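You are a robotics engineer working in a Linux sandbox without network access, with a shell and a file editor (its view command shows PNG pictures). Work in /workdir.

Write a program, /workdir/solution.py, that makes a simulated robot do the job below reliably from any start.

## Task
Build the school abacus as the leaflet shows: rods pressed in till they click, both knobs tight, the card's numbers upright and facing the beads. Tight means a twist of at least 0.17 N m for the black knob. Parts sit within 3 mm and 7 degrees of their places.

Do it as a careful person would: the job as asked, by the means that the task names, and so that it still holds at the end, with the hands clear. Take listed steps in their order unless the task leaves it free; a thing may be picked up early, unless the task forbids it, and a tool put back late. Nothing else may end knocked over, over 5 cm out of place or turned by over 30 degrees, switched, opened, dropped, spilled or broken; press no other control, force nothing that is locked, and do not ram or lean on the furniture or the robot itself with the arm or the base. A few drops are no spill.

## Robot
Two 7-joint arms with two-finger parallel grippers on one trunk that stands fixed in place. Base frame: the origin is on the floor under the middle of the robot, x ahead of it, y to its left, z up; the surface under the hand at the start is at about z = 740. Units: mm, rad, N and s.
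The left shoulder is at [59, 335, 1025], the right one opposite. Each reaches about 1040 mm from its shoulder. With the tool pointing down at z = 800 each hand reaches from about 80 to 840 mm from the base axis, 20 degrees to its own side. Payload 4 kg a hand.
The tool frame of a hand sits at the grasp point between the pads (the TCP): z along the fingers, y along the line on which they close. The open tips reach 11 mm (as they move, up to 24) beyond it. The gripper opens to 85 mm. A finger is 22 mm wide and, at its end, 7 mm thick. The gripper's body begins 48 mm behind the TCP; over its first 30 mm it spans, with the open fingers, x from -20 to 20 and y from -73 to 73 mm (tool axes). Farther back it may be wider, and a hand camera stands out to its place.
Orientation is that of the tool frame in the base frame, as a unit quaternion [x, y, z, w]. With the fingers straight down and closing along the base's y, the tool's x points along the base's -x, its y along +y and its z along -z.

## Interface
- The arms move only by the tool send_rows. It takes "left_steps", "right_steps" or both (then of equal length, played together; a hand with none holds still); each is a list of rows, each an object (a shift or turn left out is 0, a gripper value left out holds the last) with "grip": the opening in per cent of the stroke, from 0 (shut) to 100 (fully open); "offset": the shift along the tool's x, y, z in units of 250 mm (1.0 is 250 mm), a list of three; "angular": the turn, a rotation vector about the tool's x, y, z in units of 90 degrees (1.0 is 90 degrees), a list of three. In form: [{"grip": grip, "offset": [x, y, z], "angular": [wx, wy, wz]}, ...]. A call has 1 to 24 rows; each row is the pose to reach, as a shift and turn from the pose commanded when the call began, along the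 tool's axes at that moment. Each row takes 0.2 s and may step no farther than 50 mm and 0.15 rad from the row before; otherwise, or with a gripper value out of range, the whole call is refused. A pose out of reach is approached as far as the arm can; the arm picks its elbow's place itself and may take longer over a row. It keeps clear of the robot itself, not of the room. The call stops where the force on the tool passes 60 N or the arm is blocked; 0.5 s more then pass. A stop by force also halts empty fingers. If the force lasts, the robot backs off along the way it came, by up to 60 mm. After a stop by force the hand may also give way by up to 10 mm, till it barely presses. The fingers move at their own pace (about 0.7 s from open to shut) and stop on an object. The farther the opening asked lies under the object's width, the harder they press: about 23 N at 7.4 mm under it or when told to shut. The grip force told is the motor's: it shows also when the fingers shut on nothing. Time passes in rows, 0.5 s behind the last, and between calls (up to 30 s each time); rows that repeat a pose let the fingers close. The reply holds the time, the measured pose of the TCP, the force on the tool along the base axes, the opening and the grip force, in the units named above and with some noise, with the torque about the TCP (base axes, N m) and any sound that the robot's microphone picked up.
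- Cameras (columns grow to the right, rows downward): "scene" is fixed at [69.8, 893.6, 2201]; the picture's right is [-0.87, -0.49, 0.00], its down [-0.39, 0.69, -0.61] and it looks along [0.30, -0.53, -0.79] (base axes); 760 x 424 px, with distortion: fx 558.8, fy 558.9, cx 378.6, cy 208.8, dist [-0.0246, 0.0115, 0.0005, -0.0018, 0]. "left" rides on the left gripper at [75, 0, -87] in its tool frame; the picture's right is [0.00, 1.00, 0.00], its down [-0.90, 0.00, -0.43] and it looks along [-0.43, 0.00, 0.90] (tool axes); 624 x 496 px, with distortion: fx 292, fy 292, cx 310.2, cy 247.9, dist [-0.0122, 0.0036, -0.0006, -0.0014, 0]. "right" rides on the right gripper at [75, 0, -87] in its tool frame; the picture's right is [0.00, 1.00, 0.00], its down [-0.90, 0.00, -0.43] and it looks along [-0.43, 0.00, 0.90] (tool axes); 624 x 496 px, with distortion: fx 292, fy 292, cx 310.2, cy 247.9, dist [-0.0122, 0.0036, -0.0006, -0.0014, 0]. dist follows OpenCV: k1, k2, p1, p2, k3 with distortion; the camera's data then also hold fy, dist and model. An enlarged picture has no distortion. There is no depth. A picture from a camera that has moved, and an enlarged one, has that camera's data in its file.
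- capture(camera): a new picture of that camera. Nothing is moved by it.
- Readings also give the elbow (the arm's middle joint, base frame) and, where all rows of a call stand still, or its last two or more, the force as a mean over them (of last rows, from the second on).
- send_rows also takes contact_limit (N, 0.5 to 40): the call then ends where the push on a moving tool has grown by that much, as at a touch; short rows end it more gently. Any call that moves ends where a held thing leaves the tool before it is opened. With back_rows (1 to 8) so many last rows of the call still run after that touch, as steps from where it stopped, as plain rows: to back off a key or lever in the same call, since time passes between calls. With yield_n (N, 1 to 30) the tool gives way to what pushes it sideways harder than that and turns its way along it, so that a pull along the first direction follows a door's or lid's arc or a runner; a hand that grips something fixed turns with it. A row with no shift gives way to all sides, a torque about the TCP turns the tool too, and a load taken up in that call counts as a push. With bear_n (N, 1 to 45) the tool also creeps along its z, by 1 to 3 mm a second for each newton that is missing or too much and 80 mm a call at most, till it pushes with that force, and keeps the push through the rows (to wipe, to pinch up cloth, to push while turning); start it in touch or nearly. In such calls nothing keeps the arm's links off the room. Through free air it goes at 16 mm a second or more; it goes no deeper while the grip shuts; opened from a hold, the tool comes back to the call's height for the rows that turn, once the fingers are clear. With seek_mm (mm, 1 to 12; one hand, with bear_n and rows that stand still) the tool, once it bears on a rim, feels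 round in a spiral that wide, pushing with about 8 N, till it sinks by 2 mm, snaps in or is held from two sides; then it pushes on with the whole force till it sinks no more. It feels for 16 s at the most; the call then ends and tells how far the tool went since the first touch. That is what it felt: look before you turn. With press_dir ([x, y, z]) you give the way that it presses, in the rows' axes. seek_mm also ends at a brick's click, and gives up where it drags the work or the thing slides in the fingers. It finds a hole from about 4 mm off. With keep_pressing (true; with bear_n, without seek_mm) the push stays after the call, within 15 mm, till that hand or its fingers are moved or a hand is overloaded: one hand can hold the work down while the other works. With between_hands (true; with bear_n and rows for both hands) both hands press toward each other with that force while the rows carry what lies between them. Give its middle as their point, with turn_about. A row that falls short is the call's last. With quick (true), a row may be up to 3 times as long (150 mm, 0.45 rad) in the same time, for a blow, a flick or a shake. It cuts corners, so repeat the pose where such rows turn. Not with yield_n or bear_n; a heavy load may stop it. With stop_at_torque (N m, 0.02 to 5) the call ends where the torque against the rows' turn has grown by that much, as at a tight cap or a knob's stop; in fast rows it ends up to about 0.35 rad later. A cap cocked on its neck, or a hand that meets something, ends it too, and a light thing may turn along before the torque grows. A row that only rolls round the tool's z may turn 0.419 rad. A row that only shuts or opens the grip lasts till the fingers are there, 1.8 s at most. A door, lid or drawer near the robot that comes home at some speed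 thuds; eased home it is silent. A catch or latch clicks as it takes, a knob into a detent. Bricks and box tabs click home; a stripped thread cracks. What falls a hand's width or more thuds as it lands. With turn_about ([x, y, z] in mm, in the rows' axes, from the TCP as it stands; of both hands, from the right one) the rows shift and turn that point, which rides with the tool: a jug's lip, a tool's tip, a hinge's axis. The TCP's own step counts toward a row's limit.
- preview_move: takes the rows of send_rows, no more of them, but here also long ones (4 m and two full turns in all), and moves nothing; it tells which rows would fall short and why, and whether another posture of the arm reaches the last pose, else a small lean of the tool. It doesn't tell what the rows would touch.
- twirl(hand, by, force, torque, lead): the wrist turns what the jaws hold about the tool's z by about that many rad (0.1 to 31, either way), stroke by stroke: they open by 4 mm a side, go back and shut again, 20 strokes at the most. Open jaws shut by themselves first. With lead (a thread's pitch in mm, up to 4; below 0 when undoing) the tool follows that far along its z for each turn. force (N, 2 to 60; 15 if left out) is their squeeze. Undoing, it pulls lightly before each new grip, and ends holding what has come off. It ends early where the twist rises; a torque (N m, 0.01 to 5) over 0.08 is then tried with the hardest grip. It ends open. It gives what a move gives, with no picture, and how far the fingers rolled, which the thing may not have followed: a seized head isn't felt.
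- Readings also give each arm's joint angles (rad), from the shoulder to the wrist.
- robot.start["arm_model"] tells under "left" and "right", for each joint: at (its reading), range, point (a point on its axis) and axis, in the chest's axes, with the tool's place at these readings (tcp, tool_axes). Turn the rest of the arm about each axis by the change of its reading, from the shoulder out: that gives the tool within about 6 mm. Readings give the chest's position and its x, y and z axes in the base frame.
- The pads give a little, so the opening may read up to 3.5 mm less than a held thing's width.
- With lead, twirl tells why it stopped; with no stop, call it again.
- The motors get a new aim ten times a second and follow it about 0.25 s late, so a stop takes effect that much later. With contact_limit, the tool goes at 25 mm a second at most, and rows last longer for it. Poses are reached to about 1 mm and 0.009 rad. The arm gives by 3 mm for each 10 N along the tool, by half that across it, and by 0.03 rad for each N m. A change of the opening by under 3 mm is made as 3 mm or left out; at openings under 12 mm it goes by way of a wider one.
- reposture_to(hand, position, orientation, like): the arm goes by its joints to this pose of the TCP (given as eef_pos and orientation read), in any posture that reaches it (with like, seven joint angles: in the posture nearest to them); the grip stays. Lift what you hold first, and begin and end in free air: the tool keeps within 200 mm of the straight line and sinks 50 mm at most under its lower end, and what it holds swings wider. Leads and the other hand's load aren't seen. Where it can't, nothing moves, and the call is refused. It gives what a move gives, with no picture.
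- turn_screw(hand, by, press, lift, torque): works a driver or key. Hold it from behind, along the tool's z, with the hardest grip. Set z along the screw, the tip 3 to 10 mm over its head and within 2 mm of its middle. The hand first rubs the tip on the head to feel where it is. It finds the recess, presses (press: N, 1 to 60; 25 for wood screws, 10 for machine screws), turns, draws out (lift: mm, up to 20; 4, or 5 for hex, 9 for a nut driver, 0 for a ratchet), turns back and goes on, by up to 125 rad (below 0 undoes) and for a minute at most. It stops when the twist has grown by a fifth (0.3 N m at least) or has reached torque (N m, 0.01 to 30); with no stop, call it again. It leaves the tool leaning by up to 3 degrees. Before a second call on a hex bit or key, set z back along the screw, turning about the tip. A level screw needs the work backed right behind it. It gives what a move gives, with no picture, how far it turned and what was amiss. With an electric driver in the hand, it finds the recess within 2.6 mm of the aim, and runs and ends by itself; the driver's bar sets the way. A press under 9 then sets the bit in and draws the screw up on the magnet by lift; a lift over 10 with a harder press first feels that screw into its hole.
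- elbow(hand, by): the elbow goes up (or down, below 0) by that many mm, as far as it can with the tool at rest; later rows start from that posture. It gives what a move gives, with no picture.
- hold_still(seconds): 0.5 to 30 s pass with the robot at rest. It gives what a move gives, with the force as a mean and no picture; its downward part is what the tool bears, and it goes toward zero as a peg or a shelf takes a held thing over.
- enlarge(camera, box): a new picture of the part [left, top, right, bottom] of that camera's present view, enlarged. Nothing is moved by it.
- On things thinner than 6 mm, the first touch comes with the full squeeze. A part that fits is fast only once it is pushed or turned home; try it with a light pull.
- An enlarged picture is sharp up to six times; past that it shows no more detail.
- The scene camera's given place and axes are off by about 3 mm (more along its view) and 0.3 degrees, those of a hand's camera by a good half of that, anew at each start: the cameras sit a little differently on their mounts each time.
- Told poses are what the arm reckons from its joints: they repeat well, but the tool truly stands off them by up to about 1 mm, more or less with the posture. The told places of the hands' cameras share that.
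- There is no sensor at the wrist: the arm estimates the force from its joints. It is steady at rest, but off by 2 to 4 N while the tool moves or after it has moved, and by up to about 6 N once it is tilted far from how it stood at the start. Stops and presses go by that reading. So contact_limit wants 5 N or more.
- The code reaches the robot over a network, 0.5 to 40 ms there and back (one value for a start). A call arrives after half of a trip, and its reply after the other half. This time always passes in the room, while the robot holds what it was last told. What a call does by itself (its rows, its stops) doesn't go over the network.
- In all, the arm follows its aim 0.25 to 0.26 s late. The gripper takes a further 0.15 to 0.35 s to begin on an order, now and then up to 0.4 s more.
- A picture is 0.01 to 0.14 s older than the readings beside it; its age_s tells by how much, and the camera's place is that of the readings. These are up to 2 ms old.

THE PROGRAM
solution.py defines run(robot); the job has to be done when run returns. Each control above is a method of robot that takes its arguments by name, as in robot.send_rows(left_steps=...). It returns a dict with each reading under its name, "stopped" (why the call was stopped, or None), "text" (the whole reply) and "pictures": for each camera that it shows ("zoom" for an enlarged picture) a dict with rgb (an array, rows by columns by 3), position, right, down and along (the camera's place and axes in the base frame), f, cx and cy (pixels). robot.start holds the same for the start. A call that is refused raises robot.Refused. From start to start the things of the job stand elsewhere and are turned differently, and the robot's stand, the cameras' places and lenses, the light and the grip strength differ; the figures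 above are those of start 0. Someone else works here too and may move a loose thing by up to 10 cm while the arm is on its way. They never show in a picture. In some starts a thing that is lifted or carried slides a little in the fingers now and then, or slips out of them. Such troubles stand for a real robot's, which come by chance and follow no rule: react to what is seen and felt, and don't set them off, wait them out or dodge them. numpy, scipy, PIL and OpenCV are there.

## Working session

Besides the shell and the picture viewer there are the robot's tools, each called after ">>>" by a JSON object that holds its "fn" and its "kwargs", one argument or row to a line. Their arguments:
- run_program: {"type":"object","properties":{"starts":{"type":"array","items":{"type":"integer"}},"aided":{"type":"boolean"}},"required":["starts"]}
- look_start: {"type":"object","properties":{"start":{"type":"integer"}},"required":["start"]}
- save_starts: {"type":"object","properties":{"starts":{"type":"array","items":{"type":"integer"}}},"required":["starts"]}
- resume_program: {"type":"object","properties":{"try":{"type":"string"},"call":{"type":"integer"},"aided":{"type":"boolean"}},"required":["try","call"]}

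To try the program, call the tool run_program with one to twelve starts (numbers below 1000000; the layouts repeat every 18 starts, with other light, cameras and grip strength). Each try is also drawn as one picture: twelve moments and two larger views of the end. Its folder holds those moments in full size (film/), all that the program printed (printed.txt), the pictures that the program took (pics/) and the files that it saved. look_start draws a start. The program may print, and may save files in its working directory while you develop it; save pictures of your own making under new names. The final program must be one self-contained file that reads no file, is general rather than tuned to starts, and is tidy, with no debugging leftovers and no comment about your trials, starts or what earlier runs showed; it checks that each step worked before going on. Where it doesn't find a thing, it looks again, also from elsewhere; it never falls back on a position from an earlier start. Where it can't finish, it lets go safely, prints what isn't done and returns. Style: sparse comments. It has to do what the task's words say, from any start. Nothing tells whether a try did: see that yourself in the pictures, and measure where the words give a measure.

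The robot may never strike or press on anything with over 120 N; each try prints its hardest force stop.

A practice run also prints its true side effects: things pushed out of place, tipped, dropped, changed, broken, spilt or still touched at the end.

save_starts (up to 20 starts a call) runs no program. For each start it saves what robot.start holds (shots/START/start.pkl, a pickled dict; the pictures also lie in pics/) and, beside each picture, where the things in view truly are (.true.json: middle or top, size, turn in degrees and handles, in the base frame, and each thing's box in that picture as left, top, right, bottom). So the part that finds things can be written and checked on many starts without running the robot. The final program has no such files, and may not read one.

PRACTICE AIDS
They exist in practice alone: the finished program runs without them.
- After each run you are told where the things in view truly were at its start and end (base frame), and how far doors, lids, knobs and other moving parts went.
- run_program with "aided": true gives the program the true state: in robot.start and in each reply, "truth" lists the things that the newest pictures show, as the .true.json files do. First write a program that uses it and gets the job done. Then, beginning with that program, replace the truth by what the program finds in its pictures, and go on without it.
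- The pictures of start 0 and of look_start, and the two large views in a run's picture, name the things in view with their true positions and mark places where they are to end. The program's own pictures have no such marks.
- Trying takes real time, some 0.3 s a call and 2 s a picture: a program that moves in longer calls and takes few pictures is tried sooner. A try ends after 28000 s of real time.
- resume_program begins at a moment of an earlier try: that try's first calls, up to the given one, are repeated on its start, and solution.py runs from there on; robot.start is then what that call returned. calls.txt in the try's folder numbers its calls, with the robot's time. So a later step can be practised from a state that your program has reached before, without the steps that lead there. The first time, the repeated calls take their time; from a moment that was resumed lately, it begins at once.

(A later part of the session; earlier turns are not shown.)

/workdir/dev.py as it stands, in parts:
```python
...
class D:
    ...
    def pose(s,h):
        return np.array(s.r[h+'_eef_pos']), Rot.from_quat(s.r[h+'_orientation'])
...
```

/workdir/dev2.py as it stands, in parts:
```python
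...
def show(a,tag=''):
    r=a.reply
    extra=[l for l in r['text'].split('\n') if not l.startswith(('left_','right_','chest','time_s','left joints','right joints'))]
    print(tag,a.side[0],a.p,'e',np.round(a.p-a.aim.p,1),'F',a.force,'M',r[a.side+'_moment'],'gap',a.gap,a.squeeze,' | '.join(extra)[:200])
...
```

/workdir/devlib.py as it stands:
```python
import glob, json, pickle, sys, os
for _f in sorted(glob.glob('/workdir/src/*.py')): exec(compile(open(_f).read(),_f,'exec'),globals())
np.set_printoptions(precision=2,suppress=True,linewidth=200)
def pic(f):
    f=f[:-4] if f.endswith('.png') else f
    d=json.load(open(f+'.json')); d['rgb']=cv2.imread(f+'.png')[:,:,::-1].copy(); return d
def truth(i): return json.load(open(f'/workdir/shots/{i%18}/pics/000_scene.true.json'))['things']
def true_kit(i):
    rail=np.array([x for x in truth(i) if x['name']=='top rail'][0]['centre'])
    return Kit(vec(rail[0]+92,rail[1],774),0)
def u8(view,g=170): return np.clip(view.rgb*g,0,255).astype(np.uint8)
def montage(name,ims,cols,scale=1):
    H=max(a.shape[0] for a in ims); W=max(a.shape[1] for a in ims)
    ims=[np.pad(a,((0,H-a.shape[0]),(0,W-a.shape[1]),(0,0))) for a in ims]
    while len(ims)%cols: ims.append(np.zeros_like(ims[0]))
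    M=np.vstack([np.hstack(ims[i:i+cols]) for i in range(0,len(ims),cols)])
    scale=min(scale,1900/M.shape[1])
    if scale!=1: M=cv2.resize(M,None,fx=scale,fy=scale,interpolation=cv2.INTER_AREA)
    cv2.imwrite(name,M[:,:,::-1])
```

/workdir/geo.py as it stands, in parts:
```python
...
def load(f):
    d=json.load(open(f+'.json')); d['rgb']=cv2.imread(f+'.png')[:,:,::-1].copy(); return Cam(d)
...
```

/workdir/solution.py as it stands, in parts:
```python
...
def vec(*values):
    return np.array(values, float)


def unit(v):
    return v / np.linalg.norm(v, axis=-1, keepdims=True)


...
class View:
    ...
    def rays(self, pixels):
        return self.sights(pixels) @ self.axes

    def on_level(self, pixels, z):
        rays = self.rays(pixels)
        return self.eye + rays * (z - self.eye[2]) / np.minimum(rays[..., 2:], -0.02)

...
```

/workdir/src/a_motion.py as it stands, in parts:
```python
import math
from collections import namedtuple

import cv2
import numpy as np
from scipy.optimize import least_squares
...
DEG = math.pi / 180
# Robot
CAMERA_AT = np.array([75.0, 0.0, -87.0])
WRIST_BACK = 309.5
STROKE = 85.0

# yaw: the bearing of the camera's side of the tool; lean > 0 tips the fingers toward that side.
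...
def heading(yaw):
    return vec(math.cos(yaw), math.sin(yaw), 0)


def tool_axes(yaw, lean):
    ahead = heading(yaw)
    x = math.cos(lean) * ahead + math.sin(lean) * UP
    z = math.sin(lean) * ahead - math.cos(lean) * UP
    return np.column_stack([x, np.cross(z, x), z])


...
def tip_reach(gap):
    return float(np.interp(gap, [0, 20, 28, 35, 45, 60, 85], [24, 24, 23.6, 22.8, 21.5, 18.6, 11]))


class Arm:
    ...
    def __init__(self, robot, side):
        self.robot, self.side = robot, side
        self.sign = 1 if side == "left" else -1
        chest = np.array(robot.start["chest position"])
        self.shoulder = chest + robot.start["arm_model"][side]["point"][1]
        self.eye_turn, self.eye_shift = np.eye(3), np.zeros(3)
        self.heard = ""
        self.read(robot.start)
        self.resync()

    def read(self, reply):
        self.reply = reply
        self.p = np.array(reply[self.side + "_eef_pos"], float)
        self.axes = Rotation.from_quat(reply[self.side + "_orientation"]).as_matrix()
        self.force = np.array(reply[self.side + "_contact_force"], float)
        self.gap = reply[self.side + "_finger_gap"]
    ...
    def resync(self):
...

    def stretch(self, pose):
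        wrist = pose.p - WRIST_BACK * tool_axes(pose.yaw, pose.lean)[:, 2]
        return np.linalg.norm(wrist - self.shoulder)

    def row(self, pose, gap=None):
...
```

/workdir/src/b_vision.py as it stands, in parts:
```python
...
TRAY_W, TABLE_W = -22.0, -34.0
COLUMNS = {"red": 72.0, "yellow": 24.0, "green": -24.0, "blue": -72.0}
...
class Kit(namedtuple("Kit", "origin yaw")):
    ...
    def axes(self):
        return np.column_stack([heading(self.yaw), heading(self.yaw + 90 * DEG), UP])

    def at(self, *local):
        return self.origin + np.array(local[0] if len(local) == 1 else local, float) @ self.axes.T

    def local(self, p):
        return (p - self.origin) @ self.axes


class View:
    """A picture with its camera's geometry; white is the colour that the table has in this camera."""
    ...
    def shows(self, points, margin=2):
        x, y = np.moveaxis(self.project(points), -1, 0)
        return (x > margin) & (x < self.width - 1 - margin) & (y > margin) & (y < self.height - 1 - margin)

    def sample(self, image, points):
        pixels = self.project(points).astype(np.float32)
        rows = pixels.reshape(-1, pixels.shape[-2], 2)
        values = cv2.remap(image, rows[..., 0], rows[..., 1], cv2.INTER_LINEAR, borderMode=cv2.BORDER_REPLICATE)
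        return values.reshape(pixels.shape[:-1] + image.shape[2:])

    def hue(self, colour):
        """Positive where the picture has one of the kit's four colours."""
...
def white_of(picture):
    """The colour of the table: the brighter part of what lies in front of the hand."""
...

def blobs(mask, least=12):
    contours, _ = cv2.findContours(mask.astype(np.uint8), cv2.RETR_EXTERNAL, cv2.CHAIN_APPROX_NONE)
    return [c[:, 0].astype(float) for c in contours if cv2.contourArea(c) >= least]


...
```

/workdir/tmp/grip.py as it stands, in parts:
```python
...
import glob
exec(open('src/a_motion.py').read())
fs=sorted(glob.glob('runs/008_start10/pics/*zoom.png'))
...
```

View /workdir/tmp/a.png

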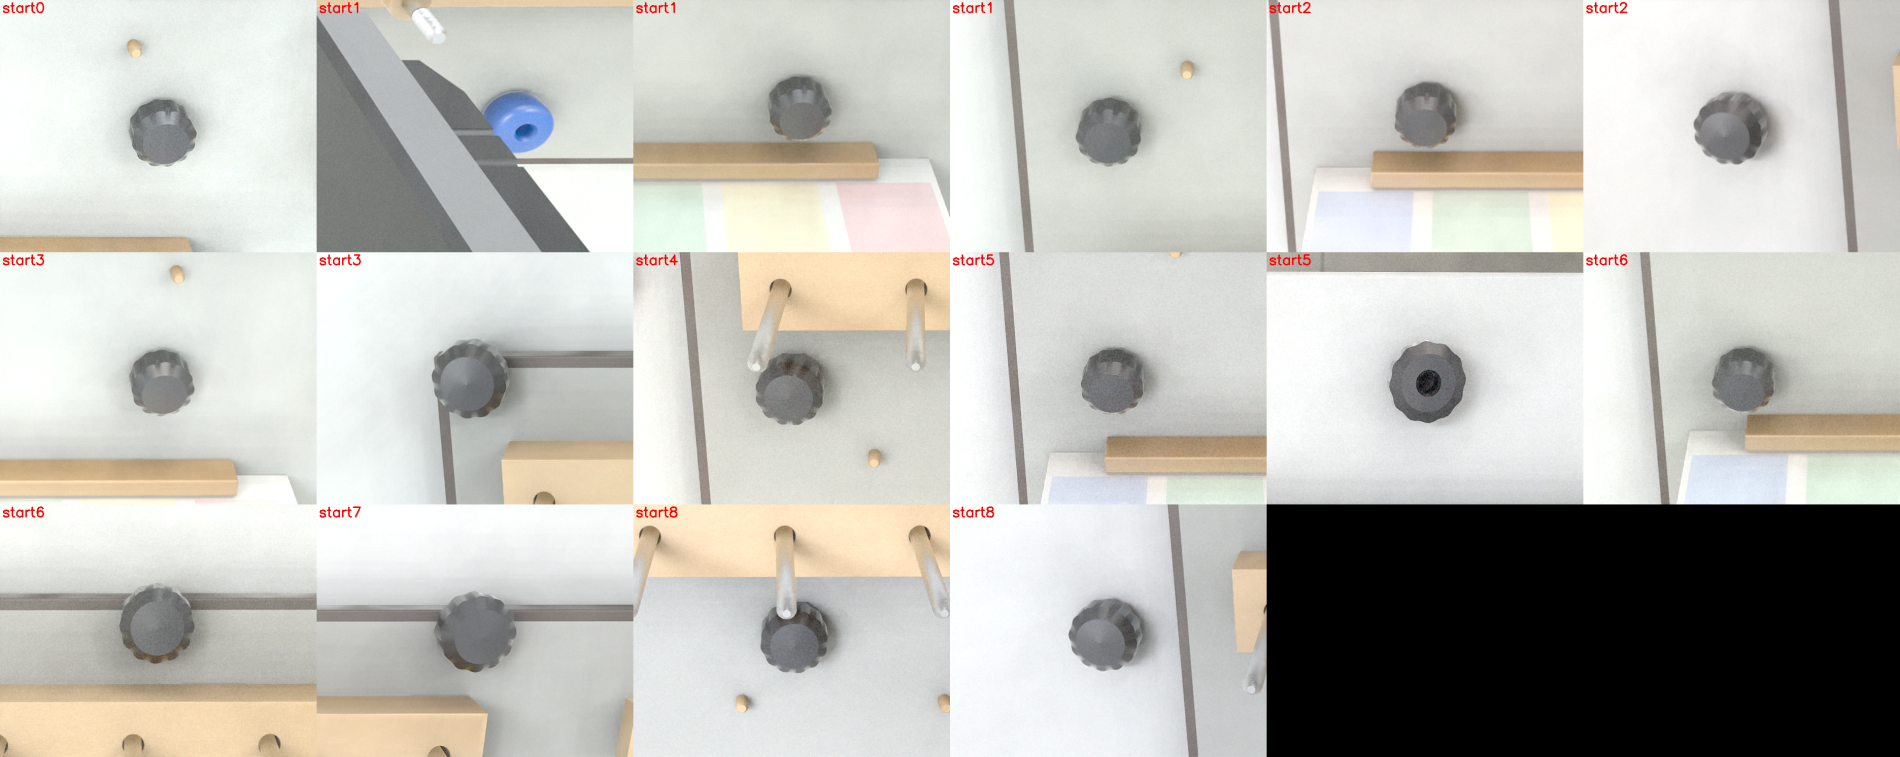

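```bash
cd /workdir && python3 - <<'E'
from devlib import *
ims=[]
for s in (0,4,7):
    w=white_of(pic(f'runs/014_start{s}/pics/000_right.png'))
    f=sorted(glob.glob(f'runs/014_start{s}/pics/*right.png'))[-1]
    ims.append(u8(View(pic(f),w),220))
montage('tmp/a.png',ims,3)
s=pickle.load(open('shots/3/start.pkl','rb'))
print(s.keys()); print(s['arm_model']['left']); print(s['text'])
for i in range(18):
    s=pickle.load(open(f'shots/{i}/start.pkl','rb')); print(i,s['chest position'],s['chest axes'][0],s['left_eef_pos'],s['right_eef_pos'],s['left_joint angles'][6],s['right_joint angles'][6],s['pictures']['left']['f'])
E
```

```text
dict_keys(['stopped', 'text', 'time_s', 'left_eef_pos', 'left_orientation', 'left_contact_force', 'left_moment', 'left_finger_gap', 'left_grasp_force', 'left_joint angles', 'left_elbow', 'right_eef_pos', 'right_orientation', 'right_contact_force', 'right_moment', 'right_finger_gap', 'right_grasp_force', 'right_joint angles', 'right_elbow', 'chest position', 'chest axes', 'pictures', 'arm_model'])
{'at': [-0.10472, 0.46443, -0.63914, 1.36467, 0.27419, 1.40132, 2.61171], 'range': [[-3.05433, 3.05433], [-2.19911, 2.19911], [-3.05433, 3.05433], [0.03491, 2.53073], [-3.05433, 3.05433], [-2.04204, 2.04204], [-3.05433, 3.05433]], 'point': [[60.0, 330.0, -128.4], [59.4, 335.3, 0.0], [152.5, 351.5, 188.1], [243.3, 355.9, 377.9], [417.8, 246.8, 344.4], [507.8, 193.9, 326.5], [507.7, 193.7, 159.1]], 'axis': [[0.0, 0.0, -1.0], [-0.1045, 0.9945, 0.0], [0.4454, 0.0468, 0.8941], [0.4466, 0.8539, -0.2672], [0.8507, -0.4977, -0.1689], [0.5049, 0.8632, -0.0003], [-0.0004, -0.0001, -1.0]], 'slides': [False, False, False, False, False, False, False], 'tcp': [507.6, 193.7, 17.0], 'tool_axes': [[-1.0, -0.0006, 0.0004], [-0.0006, 1.0, -0.0001], [-0.0004, -0.0001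, -1.0]]}
time_s: 0.0
left_eef_pos: [507.7, 193.9, 1041.9]
left_orientation: [-0.001, 1.0, 0.0, 0.0]
left_contact_force: [0.0, 0.0, 0.0]
left_moment: [0.0, 0.0, 0.0]
left_finger_gap: 85.2
left_grasp_force: 0.1
left_joint angles: [-0.105, 0.464, -0.639, 1.365, 0.274, 1.401, 2.611]
left_elbow: [243.2, 356.0, 1402.8]
right_eef_pos: [495.8, -222.5, 1059.6]
right_orientation: [0.0, 1.0, 0.0, 0.001]
right_contact_force: [0.0, 0.0, 0.0]
right_moment: [0.0, 0.0, 0.0]
right_finger_gap: 85.2
right_grasp_force: 0.0
right_joint angles: [-0.408, 0.55, -1.114, 1.381, 0.49, 1.504, 2.468]
right_elbow: [253.9, -423.0, 1387.1]
chest position: [0.0, -0.0, 1024.9]
chest axes: [[1.0, 0.0004, 0.0], [-0.0004, 1.0, 0.0], [0.0, 0.0, 1.0]]
0 [0.1, -0.1, 1024.9] [1.0, 0.0004, 0.0] [500.0, 213.7, 1035.9] [488.9, -238.2, 1001.1] 2.686 2.494 292.0
1 [0.0, -0.0, 1024.9] [1.0, 0.0004, 0.0] [448.7, 100.3, 1077.0] [416.4, -194.0, 1098.0] 2.477 2.571 292.0
2 [-0.1, -0.0, 1024.8] [1.0, 0.0004, 0.0] [481.9, 251.8, 1025.5] [452.1, -83.3, 1078.9] 2.819 2.456 292.0
3 [0.0, -0.0, 1024.9] [1.0, 0.0004, 0.0] [507.7, 193.9, 1041.9] [495.8, -222.5, 1059.6] 2.611 2.468 292.0
4 [-0.1, 0.2, 1024.9] [1.0, 0.0004, 0.0] [473.1, 267.0, 1006.6] [534.7, -97.2, 1005.3] 2.838 2.466 292.0
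5 [-0.0, 0.0, 1024.7] [1.0, 0.0004, 0.0] [492.3, 388.4, 1016.0] [441.8, -125.9, 1054.3] -2.485 2.44 292.0
6 [-0.1, -0.2, 1024.7] [1.0, 0.0, 0.0] [434.8, 325.7, 1095.4] [374.5, -36.1, 1041.2] 2.47 2.363 292.0
7 [-0.0, 0.0, 1024.9] [1.0, 0.0, 0.0] [487.1, 362.9, 998.5] [375.3, -25.2, 1053.5] -2.649 2.351 292.0
8 [-0.0, -0.1, 1024.8] [1.0, 0.0, 0.0] [529.6, 120.7, 1007.9] [415.9, -196.7, 1088.9] 2.419 2.484 292.0
9 [0.0, -0.0, 1024.6] [1.0, 0.0, 0.0] [502.8, 205.7, 1026.0] [394.3, -237.4, 1106.0] 2.55 2.292 292.0
10 [0.3, -0.1, 1024.8] [1.0, 0.0, 0.0] [501.8, 376.7, 1015.5] [456.2, -55.3, 1006.8] -2.763 2.398 292.0
11 [-0.1, -0.1, 1024.9] [1.0, 0.0, 0.0] [469.6, 273.9, 1034.4] [521.9, -150.8, 1003.4] 2.199 2.515 292.0
12 [-0.1, -0.1, 1024.8] [1.0, 0.0004, 0.0] [512.1, 361.8, 1026.3] [534.3, -101.9, 1013.2] 2.529 2.471 292.0
13 [-0.3, -0.0, 1024.9] [1.0, 0.0004, 0.0] [445.2, 114.5, 1072.5] [501.4, -209.4, 1037.5] 2.494 2.499 292.0
14 [-0.1, 0.1, 1025.0] [1.0, 0.0004, 0.0] [520.8, 345.7, 1042.3] [439.3, -137.0, 1085.1] -2.728 2.505 292.0
15 [-0.1, 0.0, 1024.8] [1.0, 0.0004, 0.0] [463.6, 283.3, 1082.8] [450.9, -90.5, 1041.5] 2.751 2.407 292.0
16 [0.0, 0.0, 1024.9] [1.0, 0.0004, 0.0] [446.5, 108.4, 1054.3] [480.8, -254.1, 1055.1] 2.429 2.424 292.0
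17 [-0.1, 0.1, 1024.7] [1.0, 0.0004, 0.0] [480.4, 254.4, 1014.6] [438.1, -140.8, 1051.3] 2.815 2.468 292.0
```

View /workdir/tmp/a.png

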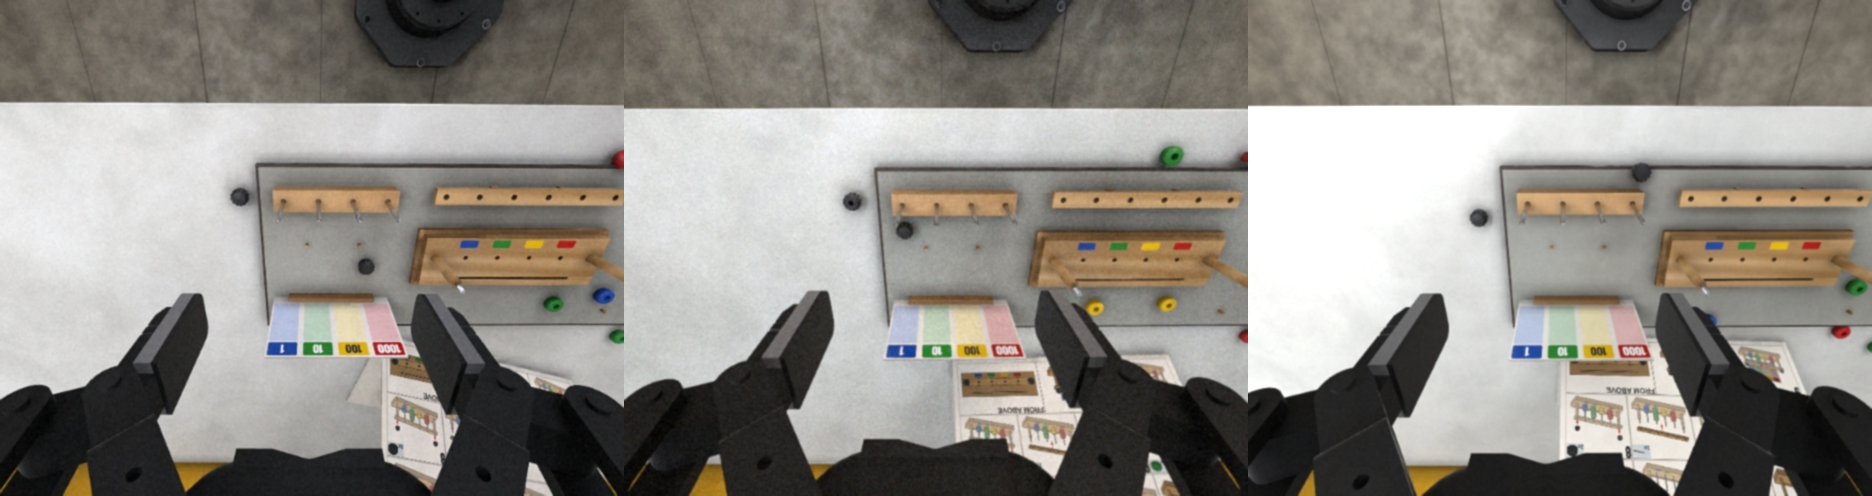

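```bash
cd /workdir && ls src && python3 - <<'E'
from devlib import *
# leaflet extents over the layouts: orthophotos of the table plane behind the tray
ims=[]
for i in range(18):
    k=true_kit(i)
    us=np.arange(330,60,-2.); vs=np.arange(520,-520,-2.)
    G=np.stack(np.meshgrid(us,vs,indexing='ij'),-1); G=k.at(np.dstack([G,np.full(G.shape[:2],-34.)]))
    p=pic(f'shots/{i}/pics/000_scene.png'); v=View(p,np.percentile(p['rgb'].reshape(-1,3),97,axis=0))
    im=np.clip(v.sample(v.rgb,G)*240,0,255).astype(np.uint8).copy()
    for u in (148,165,200): cv2.line(im,(0,int((330-u)/2)),(im.shape[1],int((330-u)/2)),(255,0,0),1)
    for t in truth(i):
        if 'bead' in t['name']:
            q=k.local(np.array(t['centre'])); cv2.circle(im,(int((520-q[1])/2),int((330-q[0])/2)),7,(255,0,255),1)
    cv2.putText(im,str(i),(4,20),0,0.7,(255,255,0),2); ims.append(im)
montage('tmp/a.png',ims,3,1.2)
E
```

```text
a_motion.py
b_vision.py
```

View /workdir/tmp/a.png

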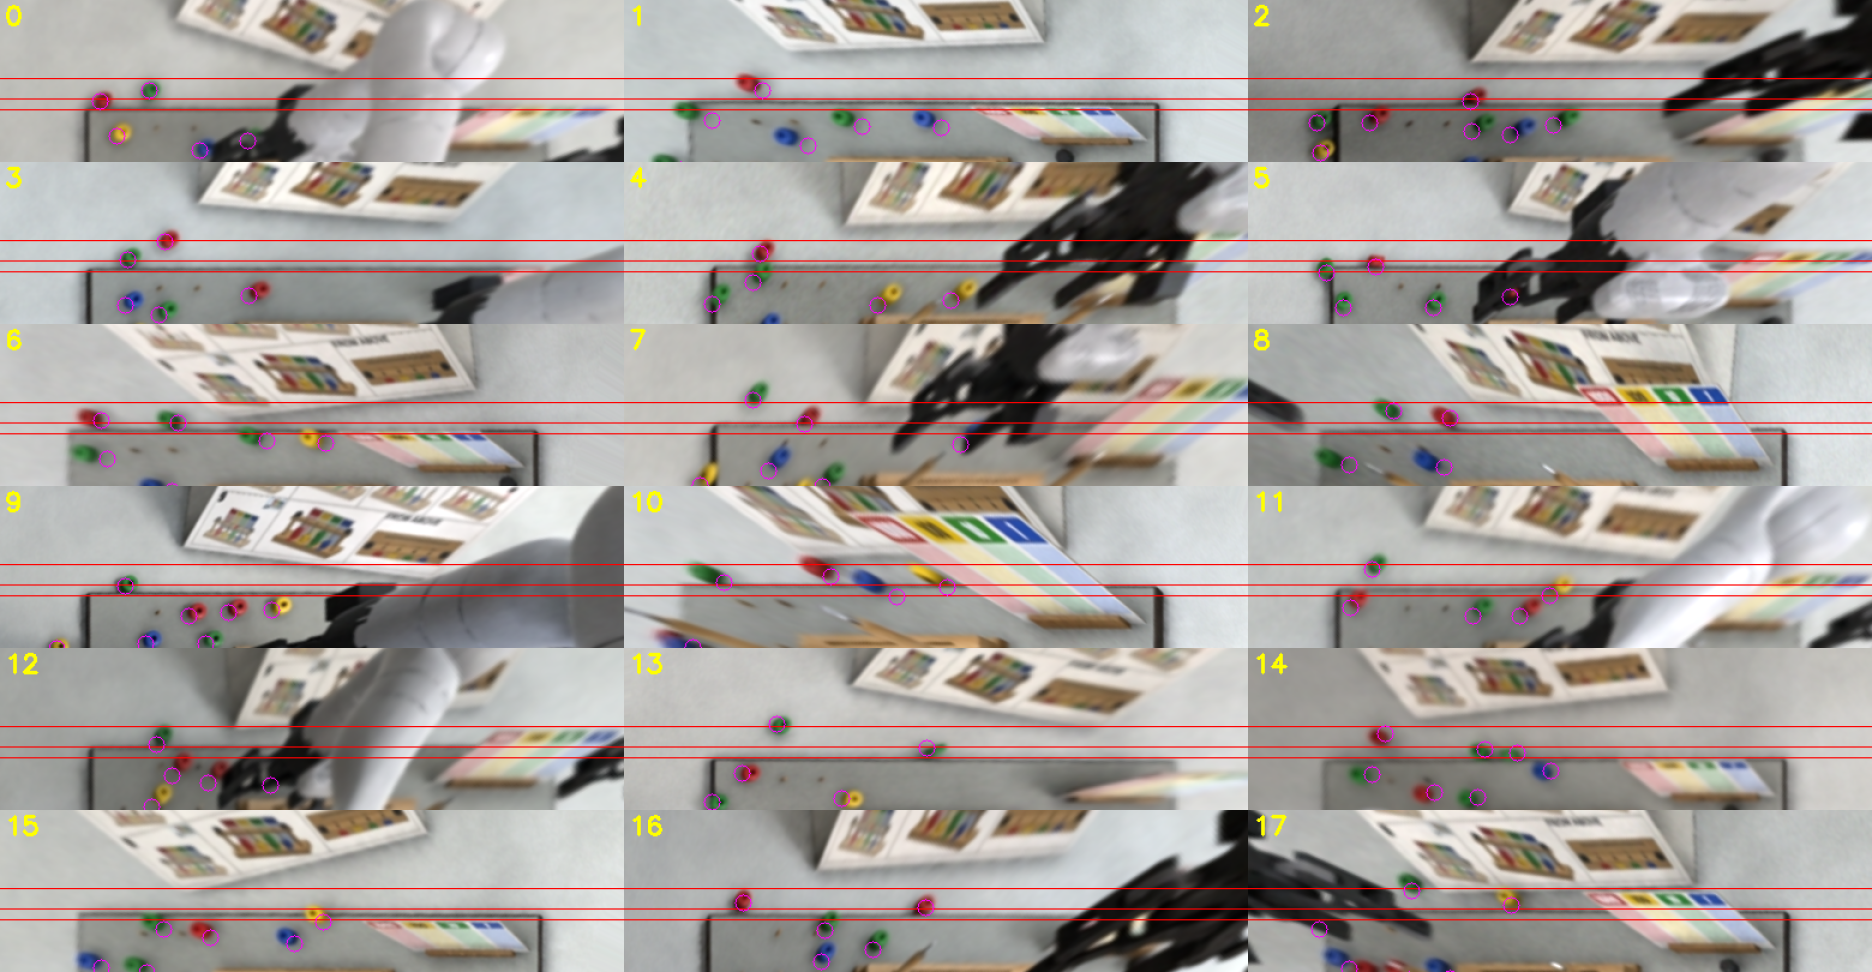

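```bash
cd /workdir && python3 - <<'E'
from devlib import *
p=pic('shots/0/pics/000_scene.png'); v=View(p,vec(1,1,1))
k=true_kit(0)
bl=v.on_level(vec(274,233),740); b2=v.on_level(vec(340,190),740)
e=unit(b2-bl); print(k.local(bl),k.local(b2))
r=v.rays(vec(232,153)); t=((bl-v.eye)@e)/(r@e); tl=v.eye+t*r
d=tl-bl; print(k.local(tl),d,np.degrees(np.arctan2(np.hypot(d[0],d[1]),d[2])))
s=pickle.load(open('shots/3/start.pkl','rb'))
for side in ('left','right'):
    P=s['pictures'][side]; A=Rotation.from_quat(s[side+'_orientation']).as_matrix()
    print(A.T@(np.array(P['position'])-s[side+'_eef_pos']), np.array([P['right'],P['down'],P['along']])@A, P.keys())
E
grep -h -i "twirl" runs/013_start0/printed.txt | cut -c1-330; grep -l preview runs/*/solution.py
```

```text
[308.07 227.87 -34.  ] [218.01 -25.73 -34.  ]
[452.58 176.56 213.91] [144.5  -51.31 247.91] 31.739074084349156
[ 75.7    0.25 -88.2 ] [[ 0.    1.   -0.  ]
 [-0.9  -0.   -0.43]
 [-0.43  0.    0.9 ]] dict_keys(['position', 'right', 'down', 'along', 'f', 'cx', 'cy', 'fy', 'dist', 'model', 'age_s', 'rgb'])
[ 74.82   0.   -87.95] [[ 0.    1.   -0.  ]
 [-0.9   0.   -0.43]
 [-0.43  0.    0.9 ]] dict_keys(['position', 'right', 'down', 'along', 'f', 'cx', 'cy', 'fy', 'dist', 'model', 'age_s', 'rgb'])
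twirl 0.25 r [ 550.5 -178.   884.6] e [0. 0. 0.] F [ 0.1 -0.1 -1.2] M [0.17, 0.29, -0.04] gap 36.0 0.1 fingers rolled: 0.035 | strokes: 2 | stopped: the twist at the wrist rose to the torque asked for
twirl 0.35 r [ 551.7 -178.7  884.7] e [0. 0. 0.] F [-0.3 -0.9 -1. ] M [0.35, 0.02, 0.07] gap 36.0 0.1 fingers rolled: 2.007 | strokes: 2
twirl 0.50 r [ 551.8 -178.8  884.6] e [0. 0. 0.] F [ 0.3 -0.1 -1.5] M [0.15, 0.13, 0.25] gap 37.6 0.0 fingers rolled: 2.007 | strokes: 2
twirl 0.80 r [ 551.2 -178.7  884.2] e [0. 0. 0.] F [-0.5  0.4 -2. ] M [0.07, 0.04, 0.15] gap 37.2 0.0 fingers rolled: 2.007 | strokes: 2
```

```bash
cd /workdir && python3 - <<'E'
s=open('src/a_motion.py').read()
s=s.replace('''import math
from collections import namedtuple
''','''import math
from collections import namedtuple
from functools import lru_cache
from itertools import product
''')
s=s.replace('''CAMERA_AT = np.array([75.0, 0.0, -87.0])
WRIST_BACK = 309.5
STROKE = 85.0
''','''WRIST_BACK, REACH = 309.5, 712.0
STROKE = 85.0
CLEAR_OF_FINGERS = 0.12
''')
s=s.replace('''        self.eye_turn, self.eye_shift = np.eye(3), np.zeros(3)
        self.heard = ""
        self.read(robot.start)
        self.resync()
''','''        self.heard = ""
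        self.read(robot.start)
        self.resync()
        picture = robot.start["pictures"][side]
        self.white = white_of(picture)
        self.eye_turn, self.eye_shift = np.eye(3), np.zeros(3)
        self.lens = View(picture, self.white)
        self.eye_at, self.eye_axes = (self.lens.eye - self.p) @ self.axes, self.lens.axes @ self.axes
''')
s=s.replace('''    def stretch(self, pose):
        wrist = pose.p - WRIST_BACK * tool_axes(pose.yaw, pose.lean)[:, 2]
        return np.linalg.norm(wrist - self.shoulder)
''','''    def strain(self, pose):
        """How awkward a pose is for the arm; infinite where it is out of reach."""
        fingers = tool_axes(pose.yaw, pose.lean)[:, 2]
        bearing = self.bearing(pose.p)
        stretch = np.linalg.norm(pose.p - WRIST_BACK * fingers - self.shoulder)
        inward = -self.sign * (pose.yaw - bearing) / DEG
        outward = fingers @ heading(bearing)
        folded = np.interp(stretch, [450, 600, REACH], [0.75, 0.55, 0.25])
        if stretch > REACH or stretch < 250 or not -125 < inward < 178 or outward < -folded:
            return math.inf
        return max(0, stretch - 670) / 30 + max(0, abs(inward - 20) - 90) / 40 + 3 * max(0, -outward - 0.15)

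    def pixels(self, points, pose):
        """Where the points would lie in the picture from a pose, and whether they would all show."""
        sights = ((np.atleast_2d(points) - pose.p) @ tool_axes(pose.yaw, pose.lean) - self.eye_at) @ self.eye_axes.T
        flat = sights[:, :2] / np.maximum(sights[:, 2:], 1.0)
        shown = (np.abs(flat[:, 0]) < 0.95) & (flat[:, 1] > -0.75) & (flat[:, 1] < CLEAR_OF_FINGERS)
        return flat * self.lens.f + self.lens.K[:2, 2], bool(shown.all())

    def look(self, points=None):
        """A picture from the hand, enlarged to the points."""
        if points is None:
            picture = self.robot.capture(camera=self.side)["pictures"][self.side]
        else:
            pixels, _ = self.pixels(points, self.aim)
            size = vec(self.lens.width, self.lens.height)
            low, high = pixels.min(axis=0), pixels.max(axis=0)
            half = size * np.clip(((high - low) / size).max(), 1 / 6, 1) / 2
            middle = np.clip((low + high) / 2, half, size - half)
            box = [int(round(x)) for x in (*(middle - half), *(middle + half))]
            picture = self.robot.enlarge(camera=self.side, box=box)["pictures"]["zoom"]
        return View(picture, self.white, self.eye_turn, self.eye_shift)
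''')
open('src/a_motion.py','w').write(s)
E
cat > src/c_room.py <<'E'


def box_points(x, y, z, step):
    grid = np.stack(np.meshgrid(*(np.linspace(a, b, math.ceil((b - a) / step) + 1) for a, b in (x, y, z))), axis=-1)
    grid = grid.reshape(-1, 3)
    return grid[((grid == grid.min(axis=0)) | (grid == grid.max(axis=0))).any(axis=1)]


@lru_cache(maxsize=None)
def hand_points(*gaps):
    """The hand's skin in the tool's frame, with the fingers at each of these openings."""
    half = [box_points((-21, 21), (0, 48), (-100, -47), 7),
            box_points((-12, 12), (48, 72), (-100, -62), 7),
            box_points((-56, -30), (0, 21), (-126, -79), 7),
            box_points((30, 104), (0, 24), (-168, -81), 7)]
    ring = np.linspace(-90, 90, 21) * DEG
    half += [np.column_stack([46 * np.sin(ring), 46 * np.cos(ring), np.full(21, z)]) for z in range(-250, -90, 15)]
    for gap in gaps:
        inner, tip = gap / 2, tip_reach(gap)
        half += [box_points((-11, 11), (inner, inner + 7.5), (tip - 8, tip), 3),
                 box_points((-11, 11), (inner, inner + 13.5), (tip - 42, tip - 6.5), 4),
                 box_points((-14, 14), (inner + 6, inner + 33), (tip - 60, tip - 41), 5),
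                 box_points((-20, 20), (inner, inner + 22), (-50, tip - 58), 5)]
        half += [box_points((-9, 9), (y - 8, y), (z - 4, z), 5)
                 for y, z in np.linspace((inner + 33, tip - 44), (70, -62), 8)]
    half = np.concatenate(half)
    return np.concatenate([half, half * (1, -1, 1)])


class Relief:
    """The height of everything on the table, on a millimetre grid in the kit's frame."""
    LOW, SIZE = vec(-320, -700), (760, 1400)

    def __init__(self, kit, blocks, discs, open_to):
        self.kit, self.grown = kit, {}
        # Behind the tray stands the leaflet, leaning back.
        behind = np.clip(np.arange(self.SIZE[0]) + self.LOW[0] - open_to, 0, 130)
        self.top = np.repeat((TABLE_W + 2.1 * behind)[:, None], self.SIZE[1], axis=1).astype(np.float32)
        shapes = [(np.array(list(product(u, v)))[[0, 1, 3, 2]], w) for u, v, w in blocks]
        shapes += [(vec(u, v) + radius * circle(16)[:, :2], w) for u, v, radius, w in discs]
        for outline, w in sorted(shapes, key=lambda shape: shape[1]):
            cv2.fillConvexPoly(self.top, np.round((outline - self.LOW)[:, ::-1]).astype(np.int32), float(w))

    def height(self, points, margin=0):
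        if margin not in self.grown:
            disc = cv2.getStructuringElement(cv2.MORPH_ELLIPSE, (2 * margin + 1,) * 2)
            self.grown[margin] = cv2.dilate(self.top, disc)
        cells = np.round(self.kit.local(points)[..., :2] - self.LOW).astype(int)
        cells = np.clip(cells, 0, np.array(self.SIZE) - 1)
        return self.kit.origin[2] + self.grown[margin][cells[..., 0], cells[..., 1]]

    def room(self, pose, skin, margin):
        """How far the hand could sink from a pose, keeping that margin at its sides."""
        points = pose.p + skin @ tool_axes(pose.yaw, pose.lean).T
        return float((points[:, 2] - self.height(points, margin)).min())

    def sees(self, eye, points):
        """The share of the points that nothing hides."""
        steps = np.arange(4.0, 200.0, 2.0)[:, None, None]
        lines = points + steps * unit(eye - points)
        return float((lines[..., 2] > self.height(lines, 1)).all(axis=0).mean())
E
python3 - <<'E'
s=open('/workdir/src/a_motion.py').read()
s=s.replace('''def tool_axes(yaw, lean):''','''def circle(count):
    angles = np.arange(count) * math.tau / count
    return np.column_stack([np.cos(angles), np.sin(angles), np.zeros(count)])


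def tool_axes(yaw, lean):''')
open('/workdir/src/a_motion.py','w').write(s)
s=open('/workdir/src/b_vision.py').read()
s+='''

def spot_things(view, kit):
    """Kind and rough middle of each bead and knob in a wide picture."""
    rows = np.arange(view.height)[:, None] < view.K[1, 2] + CLEAR_OF_FINGERS * view.f
    dark = (view.grey < 0.42) & (np.ptp(view.rgb, axis=2) < 0.07)
    masks = {colour: view.hue(colour) > 0 for colour in COLUMNS}
    masks["knob"] = cv2.morphologyEx(dark.astype(np.uint8), cv2.MORPH_OPEN, disc(3)) > 0
    found = []
    for kind, mask in masks.items():
        for contour in blobs(mask & rows, 25):
            middle, radius = cv2.minEnclosingCircle(contour.astype(np.float32))
            p = view.on_level(vec(*middle), kit.origin[2] + TRAY_W + 2)
            u, v, _ = kit.local(p)
            sights = view.sights(contour)
            across = np.linalg.norm(sights[:, None] - sights, axis=2).max() * np.linalg.norm(p - view.eye)
            filled = cv2.contourArea(contour.astype(np.float32)) / (math.pi * radius ** 2)
            on_base = -45 < u < 60 and abs(v) < 140
            if 17 < across < 38 and filled > 0.35 and -230 < u < 235 and abs(v) < 620 and not on_base:
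                found.append((kind, p, across, filled))
    return found
'''
s=s.replace('''def blobs(mask''','''def disc(radius):
    return cv2.getStructuringElement(cv2.MORPH_ELLIPSE, (2 * radius + 1,) * 2)


def blobs(mask''')
open('/workdir/src/b_vision.py','w').write(s)
s=open('/workdir/src/c_room.py').read()
s=s.replace('''            disc = cv2.getStructuringElement(cv2.MORPH_ELLIPSE, (2 * margin + 1,) * 2)
            self.grown[margin] = cv2.dilate(self.top, disc)''','''            self.grown[margin] = cv2.dilate(self.top, disc(margin))''')
open('/workdir/src/c_room.py','w').write(s)
E
python3 - <<'E'
import sys; sys.path.insert(0,'/workdir')
from devlib import *
print(len(hand_points(38,28)),len(hand_points(38)))
for i in range(18):
    k=true_kit(i); T=[t for t in truth(i) if 'bead' in t['name']]
    for side in ('left','right'):
        p=pic(f'/workdir/shots/{i}/pics/000_{side}.png'); v=View(p,white_of(p))
        out=[]
        for kind,q,a,f in spot_things(v,k):
            d=min([99]+[np.linalg.norm((q-t['centre'])[:2]) for t in T if kind in t['name']])
            if d>8: out.append((kind,k.local(q)[:2].round().tolist(),round(a),round(f,2),round(d)))
        if out: print(i,side,out)
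E
```

```text
6234 4350
0 left [('green', [103.0, 103.0], 27, 0.5, 9), ('blue', [87.0, 184.0], 29, 0.91, 9), ('knob', [-131.0, 279.0], 24, 0.46, 99)]
0 right [('knob', [71.0, 102.0], 19, 0.35, 99), ('knob', [27.0, -218.0], 30, 0.81, 99), ('knob', [-87.0, -397.0], 35, 0.47, 99), ('knob', [-222.0, -219.0], 18, 0.58, 99)]
1 left [('yellow', [-10.0, 401.0], 23, 0.81, 9), ('knob', [13.0, -338.0], 25, 0.65, 99)]
1 right [('yellow', [-13.0, 396.0], 22, 0.71, 13), ('knob', [7.0, -340.0], 28, 0.39, 99), ('knob', [-226.0, -506.0], 31, 0.37, 99)]
2 left [('knob', [99.0, -187.0], 18, 0.56, 99), ('knob', [98.0, 380.0], 30, 0.5, 99)]
2 right [('knob', [116.0, 198.0], 21, 0.57, 99), ('knob', [114.0, -164.0], 36, 0.54, 99), ('knob', [-1.0, 159.0], 20, 0.53, 99), ('knob', [-67.0, -414.0], 28, 0.58, 99), ('knob', [-83.0, -178.0], 33, 0.38, 99), ('knob', [-129.0, 33.0], 37, 0.38, 99), ('knob', [-210.0, 124.0], 25, 0.49, 99)]
3 left [('knob', [34.0, -238.0], 27, 0.63, 99)]
3 right [('knob', [36.0, -233.0], 30, 0.85, 99), ('knob', [-127.0, -364.0], 35, 0.67, 99)]
4 right [('red', [-147.0, 135.0], 18, 0.58, 8), ('knob', [-42.0, -341.0], 33, 0.79, 99), ('knob', [-84.0, -411.0], 29, 0.61, 99), ('knob', [-133.0, 132.0], 27, 0.36, 99)]
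5 right [('knob', [50.0, -334.0], 32, 0.74, 99), ('knob', [-173.0, -254.0], 26, 0.87, 99)]
6 left [('red', [-78.0, 410.0], 23, 0.82, 8), ('knob', [-118.0, -279.0], 31, 0.58, 99)]
6 right [('knob', [-227.0, -196.0], 22, 0.41, 99), ('knob', [-229.0, -503.0], 23, 0.51, 99)]
7 left [('knob', [-133.0, 177.0], 17, 0.5, 99), ('knob', [-133.0, 360.0], 22, 0.44, 99)]
7 right [('green', [-92.0, 313.0], 28, 0.71, 9), ('knob', [-61.0, -417.0], 27, 0.44, 99), ('knob', [-134.0, 148.0], 23, 0.5, 99), ('knob', [-221.0, -160.0], 28, 0.45, 99), ('knob', [-223.0, -121.0], 37, 0.36, 99), ('knob', [-224.0, -474.0], 19, 0.56, 99)]
8 left [('knob', [103.0, -196.0], 32, 0.41, 99), ('knob', [84.0, 602.0], 21, 0.35, 99), ('knob', [-91.0, 135.0], 18, 0.43, 99), ('knob', [-137.0, 92.0], 23, 0.43, 99)]
8 right [('knob', [-24.0, 197.0], 21, 0.49, 99), ('knob', [-47.0, -287.0], 37, 0.71, 99), ('knob', [-73.0, -400.0], 29, 0.63, 99), ('knob', [-85.0, -179.0], 25, 0.4, 99), ('knob', [-132.0, 247.0], 25, 0.38, 99), ('knob', [-133.0, 64.0], 19, 0.51, 99)]
9 left [('knob', [-90.0, 132.0], 20, 0.5, 99)]
9 right [('knob', [-132.0, 127.0], 19, 0.5, 99), ('knob', [-151.0, -336.0], 27, 0.69, 99)]
10 right [('knob', [1.0, -184.0], 32, 0.78, 99), ('knob', [-132.0, 32.0], 19, 0.52, 99), ('knob', [-157.0, -357.0], 26, 0.61, 99)]
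11 left [('knob', [-131.0, 187.0], 21, 0.47, 99)]
11 right [('knob', [-9.0, -417.0], 28, 0.66, 99), ('knob', [-174.0, -269.0], 24, 0.66, 99)]
12 right [('knob', [1.0, 162.0], 19, 0.52, 99), ('knob', [-67.0, 154.0], 19, 0.41, 99), ('knob', [-78.0, -393.0], 31, 0.52, 99)]
13 left [('knob', [46.0, -364.0], 26, 0.59, 99), ('knob', [-212.0, 53.0], 26, 0.45, 99)]
13 right [('knob', [71.0, 138.0], 20, 0.59, 99), ('knob', [39.0, -360.0], 32, 0.75, 99), ('knob', [-164.0, -288.0], 26, 0.63, 99)]
14 left [('knob', [-133.0, 10.0], 24, 0.4, 99)]
14 right [('knob', [-108.0, 7.0], 23, 0.46, 99), ('knob', [-132.0, -15.0], 19, 0.53, 99), ('knob', [-165.0, -335.0], 24, 0.89, 99)]
15 left [('knob', [-42.0, -186.0], 29, 0.68, 99), ('knob', [-128.0, -259.0], 29, 0.56, 99), ('knob', [-223.0, 345.0], 36, 0.44, 99)]
15 right [('yellow', [-41.0, 204.0], 24, 0.35, 9), ('knob', [-41.0, -187.0], 29, 0.35, 99)]
16 left [('yellow', [-78.0, 402.0], 25, 0.85, 11), ('yellow', [-138.0, 406.0], 25, 0.79, 11)]
16 right [('knob', [-134.0, -14.0], 27, 0.37, 99), ('knob', [-219.0, -519.0], 19, 0.54, 99)]
17 right [('red', [51.0, 311.0], 27, 0.64, 10), ('blue', [57.0, 189.0], 26, 0.5, 9), ('knob', [57.0, 167.0], 31, 0.41, 99), ('knob', [49.0, 288.0], 33, 0.41, 99), ('knob', [-125.0, -395.0], 27, 0.58, 99)]
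```

```bash
cd /workdir && python3 - <<'E'
s=open('/workdir/src/b_vision.py').read()
s=s[:s.index('\n\ndef spot_things')]
s+='''

def spot_things(view, kit):
    """Kind and rough middle of each bead and knob in a wide picture."""
    grid = kit.at(np.stack(np.meshgrid(np.arange(-240, 260, 2), np.arange(-640, 640, 2), [TRAY_W + 2],
                                       indexing="ij"), axis=-1)[:, :, 0])
    sights = (grid - view.eye) @ view.axes.T
    shown = view.shows(grid) & (sights[..., 1] < CLEAR_OF_FINGERS * sights[..., 2])
    u, v, _ = np.moveaxis(kit.local(grid), -1, 0)
    shown &= (np.abs(u - 8) > 45) | (np.abs(v) > 138)
    bright = np.where(shown, view.sample(view.rgb.max(axis=2), grid), 0).astype(np.float32)
    near, far = (cv2.morphologyEx(bright, cv2.MORPH_CLOSE, disc(radius)) for radius in (3, 11))
    masks = {colour: view.sample(view.hue(colour), grid) > 0 for colour in COLUMNS}
    masks["knob"] = (near < 0.55 * far) & (near < 0.42) & (view.sample(np.ptp(view.rgb, axis=2), grid) < 0.06)
    found = []
    for kind, mask in masks.items():
        mask = cv2.morphologyEx((mask & shown).astype(np.uint8), cv2.MORPH_CLOSE, disc(3))
        depth = 2 * cv2.distanceTransform(mask, cv2.DIST_L2, 5)
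        smooth = cv2.GaussianBlur(depth, (0, 0), 1.5)
        while smooth.max() > 5:
            cell = np.unravel_index(smooth.argmax(), smooth.shape)
            if depth[cell] < 21 and cv2.erode(shown.astype(np.uint8), disc(6))[cell]:
                found.append((kind, grid[cell], depth[cell], near[cell], far[cell]))
            cv2.circle(smooth, (int(cell[1]), int(cell[0])), 10, 0, -1)
    return found
'''
open('/workdir/src/b_vision.py','w').write(s)
E
python3 - <<'E'
import sys; sys.path.insert(0,'/workdir')
from devlib import *
import time
for i in range(18):
    k=true_kit(i); T=[t for t in truth(i) if 'bead' in t['name']]
    for side in ('left','right'):
        p=pic(f'/workdir/shots/{i}/pics/000_{side}.png'); v=View(p,white_of(p))
        out=[]; t0=time.time(); n=0
        for kind,q,a,ne,fa in spot_things(v,k):
            d=min([99]+[np.linalg.norm((q-t['centre'])[:2]) for t in T if kind in t['name']])
            n+=d<=16
            if d>16: out.append('%s %d %d r%d %.2f %.2f'%(kind,*k.local(q)[:2],a,ne,fa))
        print(i,side[0],n,out)
print(time.time()-t0)
E
```

```text
0 l 7 []
0 r 1 ['knob 26 -218 r13 0.25 0.65', 'knob -86 -396 r10 0.27 0.83']
1 l 5 []
1 r 2 []
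2 l 7 []
2 r 5 ['knob 60 -316 r14 0.22 0.51', 'knob -68 -410 r9 0.31 0.82']
3 l 6 ['knob 30 -232 r8 0.18 0.57']
3 r 1 ['knob 36 -234 r12 0.24 0.59', 'knob -126 -360 r10 0.31 0.71']
4 l 5 []
4 r 1 ['knob -84 -414 r12 0.33 0.88', 'knob -44 -336 r10 0.26 0.66']
5 l 6 []
5 r 2 ['knob 48 -336 r12 0.23 0.54', 'knob -174 -254 r11 0.22 0.78']
6 l 5 []
6 r 2 []
7 l 4 []
7 r 2 ['knob -122 -192 r12 0.28 0.55']
8 l 9 []
8 r 2 ['knob -42 -290 r13 0.22 0.58', 'knob -74 -400 r12 0.23 0.77']
9 l 7 []
9 r 1 ['knob -152 -332 r8 0.31 0.68']
10 l 7 []
10 r 2 ['knob 2 -186 r13 0.22 0.59', 'knob -156 -352 r8 0.34 0.84']
11 l 6 []
11 r 1 ['knob -8 -420 r11 0.27 0.87', 'knob -174 -268 r8 0.42 0.90']
12 l 6 []
12 r 0 ['knob -116 -256 r14 0.23 0.71', 'knob -80 -388 r8 0.26 0.80']
13 l 6 []
13 r 2 ['knob 38 -362 r12 0.25 0.58', 'knob -162 -286 r9 0.30 0.81']
14 l 3 []
14 r 1 ['knob -164 -334 r11 0.32 0.84']
15 l 4 ['knob -42 -188 r12 0.27 0.63']
15 r 1 ['knob -126 -272 r8 0.27 0.54']
16 l 5 []
16 r 2 ['knob -142 -308 r8 0.22 0.60']
17 l 8 []
17 r 3 ['knob 56 -300 r13 0.23 0.52', 'knob -126 -390 r7 0.37 0.77']
0.33605146408081055
```

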